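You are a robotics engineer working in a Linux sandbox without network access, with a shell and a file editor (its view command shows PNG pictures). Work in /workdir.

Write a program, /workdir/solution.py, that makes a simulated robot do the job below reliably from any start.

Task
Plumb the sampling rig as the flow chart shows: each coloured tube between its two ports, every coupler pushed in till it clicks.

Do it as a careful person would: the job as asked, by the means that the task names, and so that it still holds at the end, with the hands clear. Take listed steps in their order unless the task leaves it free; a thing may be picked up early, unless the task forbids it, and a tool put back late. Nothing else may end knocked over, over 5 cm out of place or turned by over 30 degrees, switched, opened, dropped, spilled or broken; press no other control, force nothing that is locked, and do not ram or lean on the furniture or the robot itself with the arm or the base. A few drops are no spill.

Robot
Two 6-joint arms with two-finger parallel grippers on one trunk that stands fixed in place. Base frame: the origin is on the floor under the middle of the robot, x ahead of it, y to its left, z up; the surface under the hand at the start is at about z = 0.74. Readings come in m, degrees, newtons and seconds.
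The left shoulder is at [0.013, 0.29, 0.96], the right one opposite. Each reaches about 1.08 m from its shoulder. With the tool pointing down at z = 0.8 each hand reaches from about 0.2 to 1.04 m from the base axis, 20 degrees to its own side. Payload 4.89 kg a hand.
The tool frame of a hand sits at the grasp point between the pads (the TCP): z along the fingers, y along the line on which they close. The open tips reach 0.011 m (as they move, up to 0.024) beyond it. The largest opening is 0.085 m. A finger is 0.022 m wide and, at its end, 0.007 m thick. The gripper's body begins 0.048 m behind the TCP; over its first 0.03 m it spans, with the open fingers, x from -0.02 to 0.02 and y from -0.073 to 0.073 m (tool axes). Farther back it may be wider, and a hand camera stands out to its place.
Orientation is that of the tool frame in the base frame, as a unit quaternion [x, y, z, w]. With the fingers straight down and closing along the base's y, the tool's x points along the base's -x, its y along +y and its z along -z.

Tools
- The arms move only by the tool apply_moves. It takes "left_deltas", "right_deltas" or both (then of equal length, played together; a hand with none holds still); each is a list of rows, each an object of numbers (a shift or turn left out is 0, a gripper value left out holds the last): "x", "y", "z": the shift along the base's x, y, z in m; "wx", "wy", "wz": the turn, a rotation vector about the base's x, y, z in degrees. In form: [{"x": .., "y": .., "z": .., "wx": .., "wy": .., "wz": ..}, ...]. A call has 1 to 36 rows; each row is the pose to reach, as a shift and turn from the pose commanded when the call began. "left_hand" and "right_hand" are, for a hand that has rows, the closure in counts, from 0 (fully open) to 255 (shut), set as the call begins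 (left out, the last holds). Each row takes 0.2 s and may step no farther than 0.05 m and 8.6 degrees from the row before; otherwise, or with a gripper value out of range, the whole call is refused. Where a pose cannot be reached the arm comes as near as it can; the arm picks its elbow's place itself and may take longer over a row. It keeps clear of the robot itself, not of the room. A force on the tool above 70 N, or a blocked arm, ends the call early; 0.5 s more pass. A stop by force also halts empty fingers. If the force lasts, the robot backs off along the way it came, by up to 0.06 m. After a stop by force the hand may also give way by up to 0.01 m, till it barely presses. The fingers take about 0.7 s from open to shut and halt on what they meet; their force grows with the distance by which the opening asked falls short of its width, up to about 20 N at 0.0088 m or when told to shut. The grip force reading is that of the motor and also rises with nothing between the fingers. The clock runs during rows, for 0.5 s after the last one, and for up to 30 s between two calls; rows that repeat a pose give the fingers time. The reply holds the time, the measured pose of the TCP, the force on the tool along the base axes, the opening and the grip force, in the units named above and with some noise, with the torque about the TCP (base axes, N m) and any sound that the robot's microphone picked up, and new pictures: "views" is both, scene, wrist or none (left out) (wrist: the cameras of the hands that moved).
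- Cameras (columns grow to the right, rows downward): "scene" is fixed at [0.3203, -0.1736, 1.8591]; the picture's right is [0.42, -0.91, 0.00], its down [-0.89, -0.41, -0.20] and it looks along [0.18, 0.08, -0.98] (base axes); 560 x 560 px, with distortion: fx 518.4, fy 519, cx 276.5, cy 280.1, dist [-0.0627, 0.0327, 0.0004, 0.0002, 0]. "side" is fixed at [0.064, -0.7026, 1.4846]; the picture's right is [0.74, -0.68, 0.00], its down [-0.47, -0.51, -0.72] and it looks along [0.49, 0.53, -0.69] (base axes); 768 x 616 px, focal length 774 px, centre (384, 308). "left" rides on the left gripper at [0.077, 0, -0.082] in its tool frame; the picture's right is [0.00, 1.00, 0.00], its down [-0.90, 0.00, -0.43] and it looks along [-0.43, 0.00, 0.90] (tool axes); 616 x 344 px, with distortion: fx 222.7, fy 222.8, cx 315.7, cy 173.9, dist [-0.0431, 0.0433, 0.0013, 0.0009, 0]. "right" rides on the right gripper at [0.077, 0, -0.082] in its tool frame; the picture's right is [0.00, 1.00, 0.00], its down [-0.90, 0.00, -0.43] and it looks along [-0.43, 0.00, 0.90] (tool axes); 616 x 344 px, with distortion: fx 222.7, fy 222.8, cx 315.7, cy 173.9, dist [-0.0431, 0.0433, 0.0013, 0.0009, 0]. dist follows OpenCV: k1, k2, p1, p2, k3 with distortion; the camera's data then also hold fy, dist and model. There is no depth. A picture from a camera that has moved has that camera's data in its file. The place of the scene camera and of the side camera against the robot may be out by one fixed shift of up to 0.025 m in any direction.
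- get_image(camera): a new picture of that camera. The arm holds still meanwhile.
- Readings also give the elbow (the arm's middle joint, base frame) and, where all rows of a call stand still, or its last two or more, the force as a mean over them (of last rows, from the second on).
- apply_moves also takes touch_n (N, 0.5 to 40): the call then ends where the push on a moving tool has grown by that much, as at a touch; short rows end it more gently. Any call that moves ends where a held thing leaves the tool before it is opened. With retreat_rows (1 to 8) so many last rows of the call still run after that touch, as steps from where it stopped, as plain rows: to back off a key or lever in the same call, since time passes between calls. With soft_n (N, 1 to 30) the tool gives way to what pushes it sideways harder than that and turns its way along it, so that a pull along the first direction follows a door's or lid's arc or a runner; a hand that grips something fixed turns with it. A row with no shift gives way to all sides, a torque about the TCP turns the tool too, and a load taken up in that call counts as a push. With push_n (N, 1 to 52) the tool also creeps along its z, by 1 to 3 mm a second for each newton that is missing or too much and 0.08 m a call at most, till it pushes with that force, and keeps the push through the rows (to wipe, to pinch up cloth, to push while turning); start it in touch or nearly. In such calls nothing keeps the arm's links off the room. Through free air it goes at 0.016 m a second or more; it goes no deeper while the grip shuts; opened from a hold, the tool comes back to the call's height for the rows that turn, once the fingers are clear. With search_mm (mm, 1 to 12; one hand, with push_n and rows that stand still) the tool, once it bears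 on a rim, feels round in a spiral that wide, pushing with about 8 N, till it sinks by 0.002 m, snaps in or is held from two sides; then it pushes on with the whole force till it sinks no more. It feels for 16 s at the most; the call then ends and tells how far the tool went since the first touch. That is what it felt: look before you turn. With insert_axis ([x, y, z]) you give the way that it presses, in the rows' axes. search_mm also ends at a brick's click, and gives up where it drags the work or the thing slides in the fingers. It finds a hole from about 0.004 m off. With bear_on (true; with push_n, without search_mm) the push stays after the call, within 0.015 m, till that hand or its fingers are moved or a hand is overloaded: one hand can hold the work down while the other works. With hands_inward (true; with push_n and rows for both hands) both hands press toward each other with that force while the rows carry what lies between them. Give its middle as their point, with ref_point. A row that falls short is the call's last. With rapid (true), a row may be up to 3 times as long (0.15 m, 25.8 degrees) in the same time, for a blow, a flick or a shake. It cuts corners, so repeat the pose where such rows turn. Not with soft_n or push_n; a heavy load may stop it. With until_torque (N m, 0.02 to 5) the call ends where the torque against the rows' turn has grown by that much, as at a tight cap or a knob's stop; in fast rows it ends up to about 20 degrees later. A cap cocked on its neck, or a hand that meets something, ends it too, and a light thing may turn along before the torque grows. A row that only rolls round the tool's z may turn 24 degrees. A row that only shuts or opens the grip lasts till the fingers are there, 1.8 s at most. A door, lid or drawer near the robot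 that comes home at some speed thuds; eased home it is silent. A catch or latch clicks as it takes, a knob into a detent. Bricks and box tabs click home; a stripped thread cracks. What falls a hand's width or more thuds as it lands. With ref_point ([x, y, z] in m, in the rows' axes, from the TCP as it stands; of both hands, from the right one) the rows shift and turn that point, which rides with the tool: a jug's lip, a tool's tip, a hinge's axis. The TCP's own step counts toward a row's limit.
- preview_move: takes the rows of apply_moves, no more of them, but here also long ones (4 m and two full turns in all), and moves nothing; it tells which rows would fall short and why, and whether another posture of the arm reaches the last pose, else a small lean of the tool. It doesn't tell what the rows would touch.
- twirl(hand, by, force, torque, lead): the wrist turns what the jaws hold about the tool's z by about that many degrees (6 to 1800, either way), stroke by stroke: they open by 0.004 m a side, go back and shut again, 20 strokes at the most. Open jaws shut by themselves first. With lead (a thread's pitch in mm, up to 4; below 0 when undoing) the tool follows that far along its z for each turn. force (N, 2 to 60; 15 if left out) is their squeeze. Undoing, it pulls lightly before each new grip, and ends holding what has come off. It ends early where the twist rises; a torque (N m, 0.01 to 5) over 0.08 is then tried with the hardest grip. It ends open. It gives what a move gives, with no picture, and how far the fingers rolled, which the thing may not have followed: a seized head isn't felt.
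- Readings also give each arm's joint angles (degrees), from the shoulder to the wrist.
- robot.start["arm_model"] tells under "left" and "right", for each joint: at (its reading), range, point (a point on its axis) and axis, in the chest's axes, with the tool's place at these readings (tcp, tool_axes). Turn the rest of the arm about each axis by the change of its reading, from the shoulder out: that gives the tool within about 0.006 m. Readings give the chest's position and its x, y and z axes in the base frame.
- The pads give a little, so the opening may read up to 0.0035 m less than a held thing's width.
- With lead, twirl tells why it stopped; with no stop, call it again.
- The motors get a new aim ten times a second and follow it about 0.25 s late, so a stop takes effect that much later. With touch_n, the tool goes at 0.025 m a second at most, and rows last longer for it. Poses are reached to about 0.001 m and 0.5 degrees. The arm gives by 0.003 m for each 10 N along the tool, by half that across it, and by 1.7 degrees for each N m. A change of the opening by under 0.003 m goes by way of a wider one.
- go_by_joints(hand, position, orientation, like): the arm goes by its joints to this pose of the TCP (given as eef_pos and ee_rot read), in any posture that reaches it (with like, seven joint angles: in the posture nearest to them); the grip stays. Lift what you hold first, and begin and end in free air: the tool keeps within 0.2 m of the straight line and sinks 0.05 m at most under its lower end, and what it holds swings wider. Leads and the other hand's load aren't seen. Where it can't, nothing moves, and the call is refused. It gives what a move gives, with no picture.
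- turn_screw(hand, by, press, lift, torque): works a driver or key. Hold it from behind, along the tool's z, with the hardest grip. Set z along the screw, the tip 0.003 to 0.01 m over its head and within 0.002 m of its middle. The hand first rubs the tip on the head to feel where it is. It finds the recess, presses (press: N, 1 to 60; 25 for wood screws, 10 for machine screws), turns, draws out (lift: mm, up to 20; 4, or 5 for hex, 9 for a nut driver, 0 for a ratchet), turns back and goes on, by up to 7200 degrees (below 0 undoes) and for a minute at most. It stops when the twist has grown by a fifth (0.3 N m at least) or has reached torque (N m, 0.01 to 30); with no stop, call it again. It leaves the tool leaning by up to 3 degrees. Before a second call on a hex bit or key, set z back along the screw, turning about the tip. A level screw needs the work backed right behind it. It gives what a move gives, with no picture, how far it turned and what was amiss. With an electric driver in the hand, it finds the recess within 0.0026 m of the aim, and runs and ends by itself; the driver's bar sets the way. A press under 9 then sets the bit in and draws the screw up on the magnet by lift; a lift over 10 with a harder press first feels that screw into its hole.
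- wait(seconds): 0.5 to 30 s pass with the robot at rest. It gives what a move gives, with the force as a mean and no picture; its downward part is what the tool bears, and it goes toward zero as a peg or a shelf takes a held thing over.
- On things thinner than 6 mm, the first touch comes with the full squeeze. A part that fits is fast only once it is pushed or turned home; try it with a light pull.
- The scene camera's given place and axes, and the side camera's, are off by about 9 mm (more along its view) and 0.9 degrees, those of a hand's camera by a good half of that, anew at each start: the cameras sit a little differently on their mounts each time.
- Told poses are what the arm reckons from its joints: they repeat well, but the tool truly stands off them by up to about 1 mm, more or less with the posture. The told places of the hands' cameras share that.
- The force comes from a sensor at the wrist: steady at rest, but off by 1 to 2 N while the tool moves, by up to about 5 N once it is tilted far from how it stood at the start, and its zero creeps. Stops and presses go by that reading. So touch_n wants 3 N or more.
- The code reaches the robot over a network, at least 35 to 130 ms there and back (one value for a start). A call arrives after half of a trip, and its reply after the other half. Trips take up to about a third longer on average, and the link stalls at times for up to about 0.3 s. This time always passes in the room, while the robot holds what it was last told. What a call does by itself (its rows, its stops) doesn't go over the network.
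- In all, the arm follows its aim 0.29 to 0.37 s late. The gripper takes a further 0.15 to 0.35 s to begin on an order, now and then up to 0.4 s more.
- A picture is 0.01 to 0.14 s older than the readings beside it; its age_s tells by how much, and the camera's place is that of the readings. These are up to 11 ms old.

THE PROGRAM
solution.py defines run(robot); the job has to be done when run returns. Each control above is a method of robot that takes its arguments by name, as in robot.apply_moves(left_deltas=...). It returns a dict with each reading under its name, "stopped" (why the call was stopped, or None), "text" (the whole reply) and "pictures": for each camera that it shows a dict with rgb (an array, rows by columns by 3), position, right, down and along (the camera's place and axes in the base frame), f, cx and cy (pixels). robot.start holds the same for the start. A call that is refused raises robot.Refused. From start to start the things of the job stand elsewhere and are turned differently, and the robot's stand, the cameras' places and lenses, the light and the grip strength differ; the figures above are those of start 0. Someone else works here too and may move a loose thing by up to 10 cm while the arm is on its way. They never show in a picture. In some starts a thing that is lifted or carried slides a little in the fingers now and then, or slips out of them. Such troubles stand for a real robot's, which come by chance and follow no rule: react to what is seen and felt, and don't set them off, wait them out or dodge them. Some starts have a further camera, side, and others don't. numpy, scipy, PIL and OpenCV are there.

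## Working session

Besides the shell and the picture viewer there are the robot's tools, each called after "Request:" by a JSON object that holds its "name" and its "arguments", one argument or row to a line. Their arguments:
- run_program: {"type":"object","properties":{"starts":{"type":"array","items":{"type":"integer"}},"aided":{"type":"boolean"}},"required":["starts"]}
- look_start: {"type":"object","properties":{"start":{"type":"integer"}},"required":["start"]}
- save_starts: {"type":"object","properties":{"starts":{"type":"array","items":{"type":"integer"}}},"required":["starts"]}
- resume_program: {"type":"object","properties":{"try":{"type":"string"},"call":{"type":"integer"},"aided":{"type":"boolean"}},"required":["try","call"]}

Start 0 reads:
clock: 0.0
left_eef_pos: [0.551, 0.1009, 1.0416]
left_ee_rot: [0.0, 1.0, 0.0, 0.0]
left_wrist_force: [0.0, 0.0, 0.0]
left_ft_torque: [0.0, 0.0, 0.0]
left_opening: 0.0851
left_finger_force: 0.1
left_joint angles: [19.8, 12.1, 0.0, 91.4, 103.5, 90.0, 19.8]
left_elbow: [0.1411, 0.3829, 1.3761]
right_eef_pos: [0.5898, -0.3503, 1.1379]
right_ee_rot: [0.0, 1.0, 0.0, 0.0]
right_wrist_force: [0.0, 0.0, 0.0]
right_ft_torque: [0.0, 0.0, 0.0]
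right_opening: 0.0851
right_finger_force: 0.1
right_joint angles: [-7.0, 3.4, 0.0, 87.2, 90.6, 90.0, -7.0]
right_elbow: [0.0859, -0.4161, 1.3839]
chest position: [-0.0002, -0.0002, 0.96]
chest axes: [[1.0, 0.0, 0.0], [0.0, 1.0, 0.0], [0.0, 0.0, 1.0]]
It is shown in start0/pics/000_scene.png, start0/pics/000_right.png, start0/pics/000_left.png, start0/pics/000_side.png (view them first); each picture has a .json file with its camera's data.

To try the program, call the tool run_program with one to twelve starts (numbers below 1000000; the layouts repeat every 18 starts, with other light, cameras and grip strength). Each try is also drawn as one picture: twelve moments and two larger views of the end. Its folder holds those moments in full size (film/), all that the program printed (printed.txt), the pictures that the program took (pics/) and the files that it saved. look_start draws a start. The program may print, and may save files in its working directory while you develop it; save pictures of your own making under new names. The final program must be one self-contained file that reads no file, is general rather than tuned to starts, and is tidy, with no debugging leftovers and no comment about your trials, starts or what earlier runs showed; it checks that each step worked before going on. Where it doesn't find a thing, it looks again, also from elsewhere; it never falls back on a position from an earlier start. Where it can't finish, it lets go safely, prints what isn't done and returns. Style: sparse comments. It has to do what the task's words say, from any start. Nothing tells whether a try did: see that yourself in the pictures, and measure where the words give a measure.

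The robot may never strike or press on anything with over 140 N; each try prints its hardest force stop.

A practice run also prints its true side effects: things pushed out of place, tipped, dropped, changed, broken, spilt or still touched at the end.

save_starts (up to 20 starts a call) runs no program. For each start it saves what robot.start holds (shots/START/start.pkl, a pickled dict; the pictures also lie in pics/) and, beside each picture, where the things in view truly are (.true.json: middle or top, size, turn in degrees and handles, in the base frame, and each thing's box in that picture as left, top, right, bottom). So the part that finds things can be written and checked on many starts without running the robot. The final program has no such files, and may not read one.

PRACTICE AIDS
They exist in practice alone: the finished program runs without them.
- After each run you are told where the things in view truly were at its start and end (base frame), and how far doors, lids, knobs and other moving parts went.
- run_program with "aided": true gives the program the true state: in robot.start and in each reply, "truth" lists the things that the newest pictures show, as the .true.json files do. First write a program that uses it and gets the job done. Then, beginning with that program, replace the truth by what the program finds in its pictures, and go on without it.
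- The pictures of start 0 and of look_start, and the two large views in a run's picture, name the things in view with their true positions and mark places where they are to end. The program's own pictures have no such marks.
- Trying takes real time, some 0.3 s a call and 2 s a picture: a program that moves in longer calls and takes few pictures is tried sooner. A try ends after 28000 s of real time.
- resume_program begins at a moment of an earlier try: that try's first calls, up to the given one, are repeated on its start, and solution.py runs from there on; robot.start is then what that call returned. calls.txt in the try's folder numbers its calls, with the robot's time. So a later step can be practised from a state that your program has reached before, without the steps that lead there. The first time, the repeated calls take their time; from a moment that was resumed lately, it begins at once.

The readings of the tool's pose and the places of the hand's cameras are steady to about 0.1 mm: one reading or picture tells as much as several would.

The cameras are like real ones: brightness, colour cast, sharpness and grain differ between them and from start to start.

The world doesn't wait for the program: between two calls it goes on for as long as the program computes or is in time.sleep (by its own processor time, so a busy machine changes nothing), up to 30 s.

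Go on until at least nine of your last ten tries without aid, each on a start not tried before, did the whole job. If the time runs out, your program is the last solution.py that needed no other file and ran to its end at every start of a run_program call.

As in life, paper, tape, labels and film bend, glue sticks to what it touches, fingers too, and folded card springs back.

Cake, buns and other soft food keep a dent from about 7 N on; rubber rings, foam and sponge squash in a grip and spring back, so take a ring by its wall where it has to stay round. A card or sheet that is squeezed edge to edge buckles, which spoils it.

```bash
cd /workdir; ls -laR . | head -50; cat start0/pics/*.json; nproc; free -g; python3 -c "import cv2, scipy, numpy; print(cv2.__version__, scipy.__version__, numpy.__version__)"; python3 --version
```

```text
.:
total 16
drwxr-xr-x  4 agent agent 4096 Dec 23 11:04 .
drwxr-xr-x 22 root  root  4096 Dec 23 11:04 ..
drwxr-xr-x  2 agent agent 4096 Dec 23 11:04 pics
drwxr-xr-x  3 agent agent 4096 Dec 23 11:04 start0

./pics:
total 8
drwxr-xr-x 2 agent agent 4096 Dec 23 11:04 .
drwxr-xr-x 4 agent agent 4096 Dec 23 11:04 ..

./start0:
total 12
drwxr-xr-x 3 agent agent 4096 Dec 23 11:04 .
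drwxr-xr-x 4 agent agent 4096 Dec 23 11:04 ..
drwxr-xr-x 2 agent agent 4096 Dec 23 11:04 pics

./start0/pics:
total 1848
drwxr-xr-x 2 agent agent   4096 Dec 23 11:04 .
drwxr-xr-x 3 agent agent   4096 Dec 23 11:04 ..
-rw-r--r-- 1 agent agent    274 Jan  1  1970 000_left.json
-rw-r--r-- 1 agent agent 318003 Jan  1  1970 000_left.png
-rw-r--r-- 1 agent agent    273 Jan  1  1970 000_right.json
-rw-r--r-- 1 agent agent 304782 Jan  1  1970 000_right.png
-rw-r--r-- 1 agent agent    275 Jan  1  1970 000_scene.json
-rw-r--r-- 1 agent agent 499593 Jan  1  1970 000_scene.png
-rw-r--r-- 1 agent agent    196 Jan  1  1970 000_side.json
-rw-r--r-- 1 agent agent 739997 Jan  1  1970 000_side.png
{"position": [0.4754, 0.1016, 1.1241], "right": [-0.0001, 1.0, -0.001], "down": [0.9037, 0.0005, 0.4283], "along": [0.4283, -0.0008, -0.9037], "f": 222.7, "cx": 315.7, "cy": 173.9, "fy": 222.8, "dist": [-0.0431, 0.0433, 0.0013, 0.0009, 0], "model": "radial", "age_s": 0.029}{"position": [0.5116, -0.3506, 1.2189], "right": [0.0002, 1.0, -0.0005], "down": [0.9035, -0.0, 0.4287], "along": [0.4287, -0.0005, -0.9035], "f": 222.7, "cx": 315.7, "cy": 173.9, "fy": 222.8, "dist": [-0.0431, 0.0433, 0.0013, 0.0009, 0], "model": "radial", "age_s": 0.039}{"position": [0.3203, -0.1736, 1.8591], "right": [0.4157, -0.9095, 0.0], "down": [-0.8917, -0.4075, -0.197], "along": [0.1791, 0.0819, -0.9804], "f": 518.4, "cx": 276.5, "cy": 280.1, "fy": 519.0, "dist": [-0.0627, 0.0327, 0.0004, 0.0002, 0], "model": "radial", "age_s": 0.09}{"position": [0.064, -0.7026, 1.4846], "right": [0.7372, -0.6757, 0.0], "down": [-0.4662, -0.5086, -0.7239], "along": [0.4891, 0.5336, -0.69], "f": 773.5, "cx": 384.0, "cy": 308.0, "age_s": 0.045}2
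               total        used        free      shared  buff/cache   available
Mem:               3           0           3           0           0           3
Swap:              0           0           0
4.12.0 1.16.1 2.3.5
Python 3.13.15
```

View /workdir/start0/pics/000_scene.png

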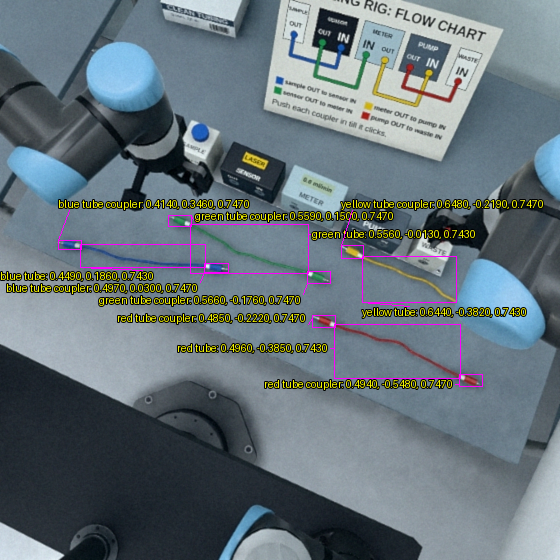

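View /workdir/start0/pics/000_side.png

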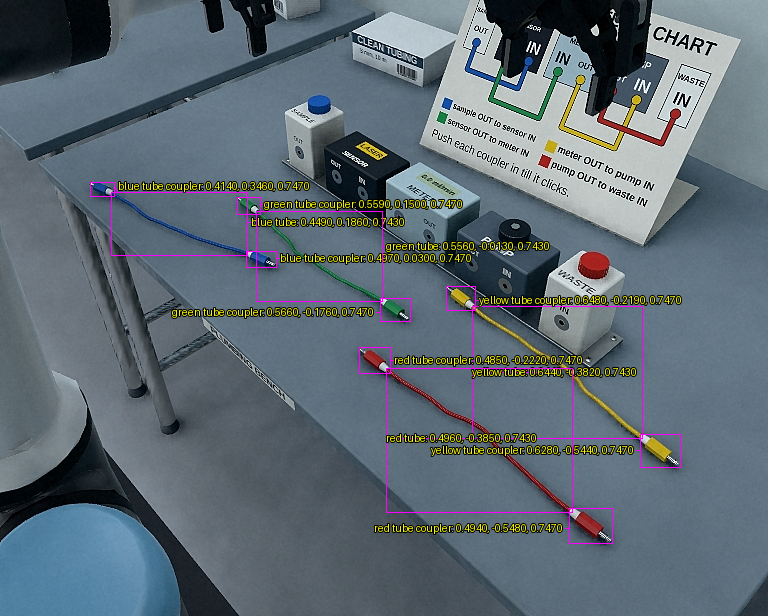

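View /workdir/start0/pics/000_left.png

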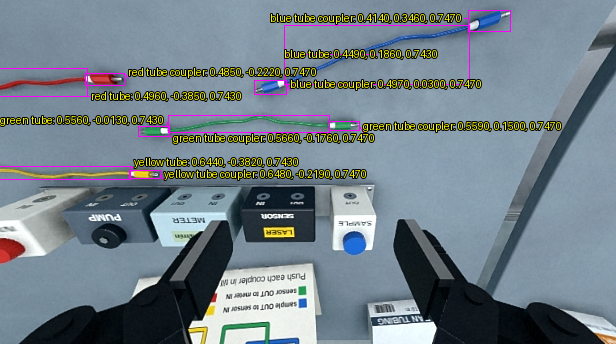

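View /workdir/start0/pics/000_right.png

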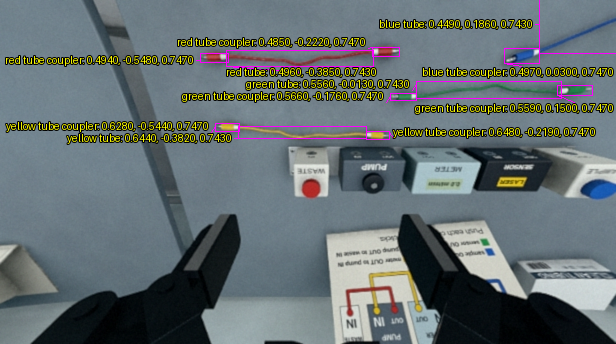

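Request:
{"name": "save_starts", "arguments": {
  "starts": [0,1,2,3,4,5,6,7,8,9,10,11,12,13,14,15,16,17,18,19]
}}

```text
shots/0: start.pkl, pics/000_scene.true.json, pics/000_right.true.json, pics/000_left.true.json, pics/000_side.true.json
shots/1: start.pkl, pics/000_scene.true.json, pics/000_right.true.json, pics/000_left.true.json, pics/000_side.true.json
shots/2: start.pkl, pics/000_scene.true.json, pics/000_right.true.json, pics/000_left.true.json, pics/000_side.true.json
shots/3: start.pkl, pics/000_scene.true.json, pics/000_right.true.json, pics/000_left.true.json, pics/000_side.true.json
shots/4: start.pkl, pics/000_scene.true.json, pics/000_right.true.json, pics/000_left.true.json, pics/000_side.true.json
shots/5: start.pkl, pics/000_scene.true.json, pics/000_right.true.json, pics/000_left.true.json, pics/000_side.true.json
shots/6: start.pkl, pics/000_scene.true.json, pics/000_right.true.json, pics/000_left.true.json, pics/000_side.true.json
shots/7: start.pkl, pics/000_scene.true.json, pics/000_right.true.json, pics/000_left.true.json, pics/000_side.true.json
shots/8: start.pkl, pics/000_scene.true.json, pics/000_right.true.json, pics/000_left.true.json, pics/000_side.true.json
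shots/9: start.pkl, pics/000_scene.true.json, pics/000_right.true.json, pics/000_left.true.json, pics/000_side.true.json
shots/10: start.pkl, pics/000_scene.true.json, pics/000_right.true.json, pics/000_left.true.json, pics/000_side.true.json
shots/11: start.pkl, pics/000_scene.true.json, pics/000_right.true.json, pics/000_left.true.json, pics/000_side.true.json
shots/12: start.pkl, pics/000_scene.true.json, pics/000_right.true.json, pics/000_left.true.json, pics/000_side.true.json
shots/13: start.pkl, pics/000_scene.true.json, pics/000_right.true.json, pics/000_left.true.json, pics/000_side.true.json
shots/14: start.pkl, pics/000_scene.true.json, pics/000_right.true.json, pics/000_left.true.json, pics/000_side.true.json
shots/15: start.pkl, pics/000_scene.true.json, pics/000_right.true.json, pics/000_left.true.json, pics/000_side.true.json
shots/16: start.pkl, pics/000_scene.true.json, pics/000_right.true.json, pics/000_left.true.json, pics/000_side.true.json
shots/17: start.pkl, pics/000_scene.true.json, pics/000_right.true.json, pics/000_left.true.json, pics/000_side.true.json
shots/18: start.pkl, pics/000_scene.true.json, pics/000_right.true.json, pics/000_left.true.json, pics/000_side.true.json
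shots/19: start.pkl, pics/000_scene.true.json, pics/000_right.true.json, pics/000_left.true.json, pics/000_side.true.json
```

```bash
cd /workdir; ls shots/0 shots/0/pics; cat shots/0/pics/000_side.true.json; echo; python3 -c "
import pickle
d=pickle.load(open('shots/0/start.pkl','rb'))
for k,v in d.items():
    if k=='pictures':
        for c,p in v.items(): print(c,{a:(b.shape if a=='rgb' else b) for a,b in p.items()})
    else: print(k,':',v)
for s in range(20):
    d=pickle.load(open(f'shots/{s}/start.pkl','rb'))
    print(s,list(d['pictures']),d['left_eef_pos'],d['right_eef_pos'],d['chest position'],d['pictures']['scene']['position'], d['pictures']['left']['f'],d['pictures']['left']['rgb'].shape)
"
```

```text
shots/0:
pics
start.pkl

shots/0/pics:
000_left.json
000_left.png
000_left.true.json
000_right.json
000_right.png
000_right.true.json
000_scene.json
000_scene.png
000_scene.true.json
000_side.json
000_side.png
000_side.true.json
{"time_s": 0.0, "things": [{"name": "blue tube", "centre": [0.449, 0.186, 0.743], "corners": [[0.42, 0.323, 0.747], [0.491, 0.053, 0.747], [0.491, 0.053, 0.747], [0.42, 0.323, 0.747]], "top_z": 0.747, "box": [111, 192, 247, 255]}, {"name": "blue tube coupler", "centre": [0.414, 0.346, 0.747], "size": [0.014, 0.014, 0.05], "yaw": 20.0, "tilt": 90, "foot_top_z": [0.74, 0.754], "box": [90, 182, 114, 196]}, {"name": "blue tube coupler", "centre": [0.497, 0.03, 0.747], "size": [0.014, 0.014, 0.05], "yaw": 18.0, "tilt": 90, "foot_top_z": [0.74, 0.754], "box": [246, 251, 276, 267]}, {"name": "green tube", "centre": [0.556, -0.013, 0.743], "corners": [[0.56, 0.127, 0.747], [0.566, -0.153, 0.747], [0.566, -0.153, 0.747], [0.56, 0.127, 0.747]], "top_z": 0.747, "box": [256, 211, 382, 301]}, {"name": "green tube coupler", "centre": [0.559, 0.15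, 0.747], "size": [0.014, 0.014, 0.05], "yaw": 5.0, "tilt": 90, "foot_top_z": [0.74, 0.754], "box": [237, 197, 260, 214]}, {"name": "green tube coupler", "centre": [0.566, -0.176, 0.747], "size": [0.014, 0.014, 0.05], "yaw": 5.0, "tilt": 90, "foot_top_z": [0.74, 0.754], "box": [380, 298, 410, 321]}, {"name": "yellow tube", "centre": [0.644, -0.382, 0.743], "corners": [[0.629, -0.521, 0.747], [0.629, -0.521, 0.747], [0.646, -0.241, 0.747], [0.646, -0.241, 0.747]], "top_z": 0.747, "box": [472, 306, 642, 438]}, {"name": "yellow tube coupler", "centre": [0.648, -0.219, 0.747], "size": [0.014, 0.014, 0.05], "yaw": 0.0, "tilt": 90, "foot_top_z": [0.74, 0.754], "box": [446, 286, 475, 310]}, {"name": "yellow tube coupler", "centre": [0.628, -0.544, 0.747], "size": [0.014, 0.014, 0.05], "yaw": 0.0, "tilt": 90, "foot_top_z": [0.74, 0.754], "box": [640, 434, 680, 467]}, {"name": "red tube", "centre": [0.496, -0.385, 0.743], "corners": [[0.486, -0.245, 0.747], [0.493, -0.525, 0.747], [0.493, -0.525, 0.747], [0.486, -0.245, 0.747]], "top_z": 0.747, "box": [386, 368, 572, 512]}, {"name": "red tube coupler", "centre": [0.485, -0.222, 0.747], "size": [0.014, 0.014, 0.05], "yaw": 5.0, "tilt": 90, "foot_top_z": [0.74, 0.754], "box": [359, 347, 390, 373]}, {"name": "red tube coupler", "centre": [0.494, -0.548, 0.747], "size": [0.014, 0.014, 0.05], "yaw": 6.0, "tilt": 90, "foot_top_z": [0.74, 0.754], "box": [569, 508, 612, 543]}]}
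stopped : None
text : clock: 0.0
left_eef_pos: [0.551, 0.1009, 1.0416]
left_ee_rot: [0.0, 1.0, 0.0, 0.0]
left_wrist_force: [0.0, 0.0, 0.0]
left_ft_torque: [0.0, 0.0, 0.0]
left_opening: 0.0851
left_finger_force: 0.1
left_joint angles: [19.8, 12.1, 0.0, 91.4, 103.5, 90.0, 19.8]
left_elbow: [0.1411, 0.3829, 1.3761]
right_eef_pos: [0.5898, -0.3503, 1.1379]
right_ee_rot: [0.0, 1.0, 0.0, 0.0]
right_wrist_force: [0.0, 0.0, 0.0]
right_ft_torque: [0.0, 0.0, 0.0]
right_opening: 0.0851
right_finger_force: 0.1
right_joint angles: [-7.0, 3.4, 0.0, 87.2, 90.6, 90.0, -7.0]
right_elbow: [0.0859, -0.4161, 1.3839]
chest position: [-0.0002, -0.0002, 0.96]
chest axes: [[1.0, 0.0, 0.0], [0.0, 1.0, 0.0], [0.0, 0.0, 1.0]]
clock : 0.0
left_eef_pos : [0.551, 0.1009, 1.0416]
left_ee_rot : [0.0, 1.0, 0.0, 0.0]
left_wrist_force : [0.0, 0.0, 0.0]
left_ft_torque : [0.0, 0.0, 0.0]
left_opening : 0.0851
left_finger_force : 0.1
left_joint angles : [19.8, 12.1, 0.0, 91.4, 103.5, 90.0, 19.8]
left_elbow : [0.1411, 0.3829, 1.3761]
right_eef_pos : [0.5898, -0.3503, 1.1379]
right_ee_rot : [0.0, 1.0, 0.0, 0.0]
right_wrist_force : [0.0, 0.0, 0.0]
right_ft_torque : [0.0, 0.0, 0.0]
right_opening : 0.0851
right_finger_force : 0.1
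right_joint angles : [-7.0, 3.4, 0.0, 87.2, 90.6, 90.0, -7.0]
right_elbow : [0.0859, -0.4161, 1.3839]
chest position : [-0.0002, -0.0002, 0.96]
chest axes : [[1.0, 0.0, 0.0], [0.0, 1.0, 0.0], [0.0, 0.0, 1.0]]
scene {'position': array([ 0.3203, -0.1736,  1.8591]), 'right': array([ 0.4157, -0.9095,  0.    ]), 'down': array([-0.8917, -0.4075, -0.197 ]), 'along': array([ 0.1791,  0.0819, -0.9804]), 'f': 518.4, 'cx': 276.5, 'cy': 280.1, 'fy': 519.0, 'dist': array([-0.0627,  0.0327,  0.0004,  0.0002,  0.    ]), 'model': 'radial', 'age_s': 0.09, 'rgb': (560, 560, 3)}
right {'position': array([ 0.5116, -0.3506,  1.2189]), 'right': array([ 2.e-04,  1.e+00, -5.e-04]), 'down': array([ 0.9035, -0.    ,  0.4287]), 'along': array([ 4.287e-01, -5.000e-04, -9.035e-01]), 'f': 222.7, 'cx': 315.7, 'cy': 173.9, 'fy': 222.8, 'dist': array([-0.0431,  0.0433,  0.0013,  0.0009,  0.    ]), 'model': 'radial', 'age_s': 0.039, 'rgb': (344, 616, 3)}
left {'position': array([0.4754, 0.1016, 1.1241]), 'right': array([-1.e-04,  1.e+00, -1.e-03]), 'down': array([9.037e-01, 5.000e-04, 4.283e-01]), 'along': array([ 4.283e-01, -8.000e-04, -9.037e-01]), 'f': 222.7, 'cx': 315.7, 'cy': 173.9, 'fy': 222.8, 'dist': array([-0.0431,  0.0433,  0.0013,  0.0009,  0.    ]), 'model': 'radial', 'age_s': 0.029, 'rgb': (344, 616, 3)}
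side {'position': array([ 0.064 , -0.7026,  1.4846]), 'right': array([ 0.7372, -0.6757,  0.    ]), 'down': array([-0.4662, -0.5086, -0.7239]), 'along': array([ 0.4891,  0.5336, -0.69  ]), 'f': 773.5, 'cx': 384.0, 'cy': 308.0, 'age_s': 0.045, 'rgb': (616, 768, 3)}
arm_model : {'left': {'at': [19.77, 12.1, 0.0, 91.44, 103.5, 89.99, 19.76], 'range': [[-170.0, 170.0], [-95.0, 112.0], [0.0, 0.0], [2.0, 164.0], [-66.0, 273.0], [-170.0, 170.0], [-175.0, 175.0]], 'point': [[0.06, 0.42, 0.0], [0.0133, 0.2901, 0.0], [0.0133, 0.2901, 0.0], [0.1415, 0.3833, 0.4156], [0.5001, 0.2544, 0.3238], [0.4572, 0.1348, 0.3238], [0.5512, 0.101, 0.2237]], 'axis': [[0.0, 0.0, -1.0], [0.3383, 0.9411, 0.0], [0.0, 0.0, 0.0], [0.3383, 0.9411, 0.0], [-0.3383, -0.9411, 0.0], [0.9411, -0.3383, -0.0007], [0.0007, -0.0001, 1.0]], 'slides': [False, False, False, False, False, False, False], 'tcp': [0.5511, 0.1011, 0.0817], 'tool_axes': [[-1.0, 0.0001, 0.0007], [0.0001, 1.0, 0.0001], [-0.0007, 0.0001, -1.0]]}, 'right': {'at': [-7.05, 3.44, 0.0, 87.2, 90.61, 89.97, -7.01], 'range': [[-170.0, 170.0], [-95.0, 112.0], [0.0, 0.0], [2.0, 164.0], [-66.0, 273.0], [-170.0, 170.0], [-175.0, 175.0]], 'point': [[0.06, -0.42, 0.0], [0.0769, -0.283, 0.0], [0.0769, -0.283, 0.0], [0.0861, -0.4162, 0.4242], [0.4752, -0.4643, 0.4199], [0.4907, -0.3382, 0.4199], [0.5899, -0.3504, 0.3198]], 'axis': [[0.0, 0.0, 1.0], [0.1227, 0.9924, 0.0], [0.0, 0.0, 0.0], [0.1227, 0.9924, 0.0], [-0.1227, -0.9924, 0.0], [-0.9924, 0.1227, 0.0005], [-0.0005, 0.0006, -1.0]], 'slides': [False, False, False, False, False, False, False], 'tcp': [0.5899, -0.3504, 0.1778], 'tool_axes': [[-1.0, 0.0006, 0.0005], [0.0006, 1.0, 0.0006], [-0.0005, 0.0006, -1.0]]}}
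0 ['scene', 'right', 'left', 'side'] [0.551, 0.1009, 1.0416] [0.5898, -0.3503, 1.1379] [-0.0002, -0.0002, 0.96] [ 0.3203 -0.1736  1.8591] 222.7 (344, 616, 3)
1 ['scene', 'right', 'left', 'side'] [0.5094, 0.3282, 1.0956] [0.5564, -0.0678, 1.0364] [0.0001, 0.0001, 0.9601] [0.457  0.1014 1.8559] 222.7 (344, 616, 3)
2 ['scene', 'right', 'left', 'side'] [0.5479, 0.2804, 1.0648] [0.6339, -0.3083, 1.0939] [-0.0001, 0.0001, 0.96] [ 0.219  -0.2904  1.7771] 222.7 (344, 616, 3)
3 ['scene', 'right', 'left', 'side'] [0.6027, 0.1793, 1.0882] [0.6432, -0.3124, 1.0996] [0.0001, 0.0001, 0.9598] [ 0.2408 -0.1129  1.8519] 222.7 (344, 616, 3)
4 ['scene', 'right', 'left', 'side'] [0.5372, 0.2759, 1.0671] [0.5337, -0.1706, 1.0785] [0.0001, 0.0001, 0.9599] [ 0.2667 -0.0613  1.8551] 222.7 (344, 616, 3)
5 ['scene', 'right', 'left', 'side'] [0.5819, 0.2623, 1.0707] [0.5474, -0.1231, 1.0712] [-0.0001, -0.0001, 0.96] [0.1883 0.2659 1.8216] 222.7 (344, 616, 3)
6 ['scene', 'right', 'left', 'side'] [0.6143, 0.1987, 1.1005] [0.5849, -0.3115, 1.0396] [0.0001, 0.0, 0.9601] [ 0.1775 -0.2606  1.8234] 222.7 (344, 616, 3)
7 ['scene', 'right', 'left', 'side'] [0.6491, 0.1893, 1.0668] [0.5033, -0.3559, 1.1342] [-0.0001, 0.0001, 0.96] [0.0685 0.7233 1.0856] 222.7 (344, 616, 3)
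8 ['scene', 'right', 'left', 'side'] [0.5345, 0.1682, 1.0915] [0.6089, -0.3949, 1.0943] [-0.0001, -0.0001, 0.9599] [ 0.0889 -0.0222  2.1023] 222.7 (344, 616, 3)
9 ['scene', 'right', 'left', 'side'] [0.5258, 0.1935, 1.0456] [0.5316, -0.1772, 1.108] [-0.0001, 0.0001, 0.96] [0.0661 0.8912 1.085 ] 222.7 (344, 616, 3)
10 ['scene', 'right', 'left', 'side'] [0.634, 0.2523, 1.0345] [0.531, -0.1794, 1.1263] [-0.0002, 0.0001, 0.9599] [0.2006 0.0049 1.8262] 222.7 (344, 616, 3)
11 ['scene', 'right', 'left', 'side'] [0.5071, 0.2397, 1.1053] [0.5655, -0.269, 1.1063] [0.0001, 0.0001, 0.9599] [ 0.2676 -0.0889  1.7744] 222.7 (344, 616, 3)
12 ['scene', 'right', 'left', 'side'] [0.5636, 0.3293, 1.1012] [0.5365, -0.162, 1.0409] [-0.0002, 0.0001, 0.96] [0.3669 0.0728 1.8461] 222.7 (344, 616, 3)
13 ['scene', 'right', 'left', 'side'] [0.5398, 0.1522, 1.1345] [0.6363, -0.3067, 1.0492] [-0.0001, 0.0001, 0.9599] [2.3890e-01 9.0000e-04 1.7814e+00] 222.7 (344, 616, 3)
14 ['scene', 'right', 'left', 'side'] [0.6181, 0.2092, 1.0595] [0.5662, -0.2933, 1.1214] [0.0002, -0.0, 0.9599] [ 0.2243 -0.0129  1.8467] 222.7 (344, 616, 3)
15 ['scene', 'right', 'left', 'side'] [0.5547, 0.2358, 1.0559] [0.5087, -0.2359, 1.1325] [0.0001, 0.0001, 0.96] [ 0.2609 -0.1276  1.8012] 222.7 (344, 616, 3)
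16 ['scene', 'right', 'left', 'side'] [0.5577, 0.214, 1.0832] [0.6518, -0.3139, 1.0665] [-0.0002, 0.0, 0.9599] [0.0421 0.6104 1.4189] 222.7 (344, 616, 3)
17 ['scene', 'right', 'left', 'side'] [0.5621, 0.3589, 1.0919] [0.547, -0.1243, 1.0299] [0.0002, 0.0, 0.9599] [0.1836 0.174  1.7445] 222.7 (344, 616, 3)
18 ['scene', 'right', 'left', 'side'] [0.615, 0.1276, 1.0823] [0.5923, -0.4414, 1.0969] [-0.0, 0.0001, 0.9601] [ 0.2448 -0.2816  1.8206] 222.7 (344, 616, 3)
19 ['scene', 'right', 'left', 'side'] [0.6105, 0.3579, 1.1217] [0.5524, -0.0946, 1.0482] [0.0002, -0.0002, 0.96] [0.4141 0.1344 1.8488] 222.7 (344, 616, 3)
```

```bash
cd /workdir; mkdir -p v; cat > mont.py <<'E'
import sys, cv2, numpy as np
def mont(files, out, cols, scale=1.0, labels=None):
    ims=[cv2.imread(f) if isinstance(f,str) else f for f in files]
    h=max(i.shape[0] for i in ims); w=max(i.shape[1] for i in ims)
    rows=(len(ims)+cols-1)//cols
    M=np.zeros((rows*h,cols*w,3),np.uint8)
    for k,i in enumerate(ims):
        r,c=divmod(k,cols); M[r*h:r*h+i.shape[0],c*w:c*w+i.shape[1]]=i
        if labels: cv2.putText(M,str(labels[k]),(c*w+5,r*h+20),0,0.7,(255,0,255),2)
    if scale!=1: M=cv2.resize(M,None,fx=scale,fy=scale,interpolation=cv2.INTER_AREA if scale<1 else cv2.INTER_CUBIC)
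    cv2.imwrite(out,M)
E
python3 -c "
from mont import *
for k in range(3):
    r=range(6*k,6*k+6)
    mont([f'shots/{s}/pics/000_side.png' for s in r],f'v/side{k}.png',3,0.85,list(r))
"
```

```text
(no output)
```

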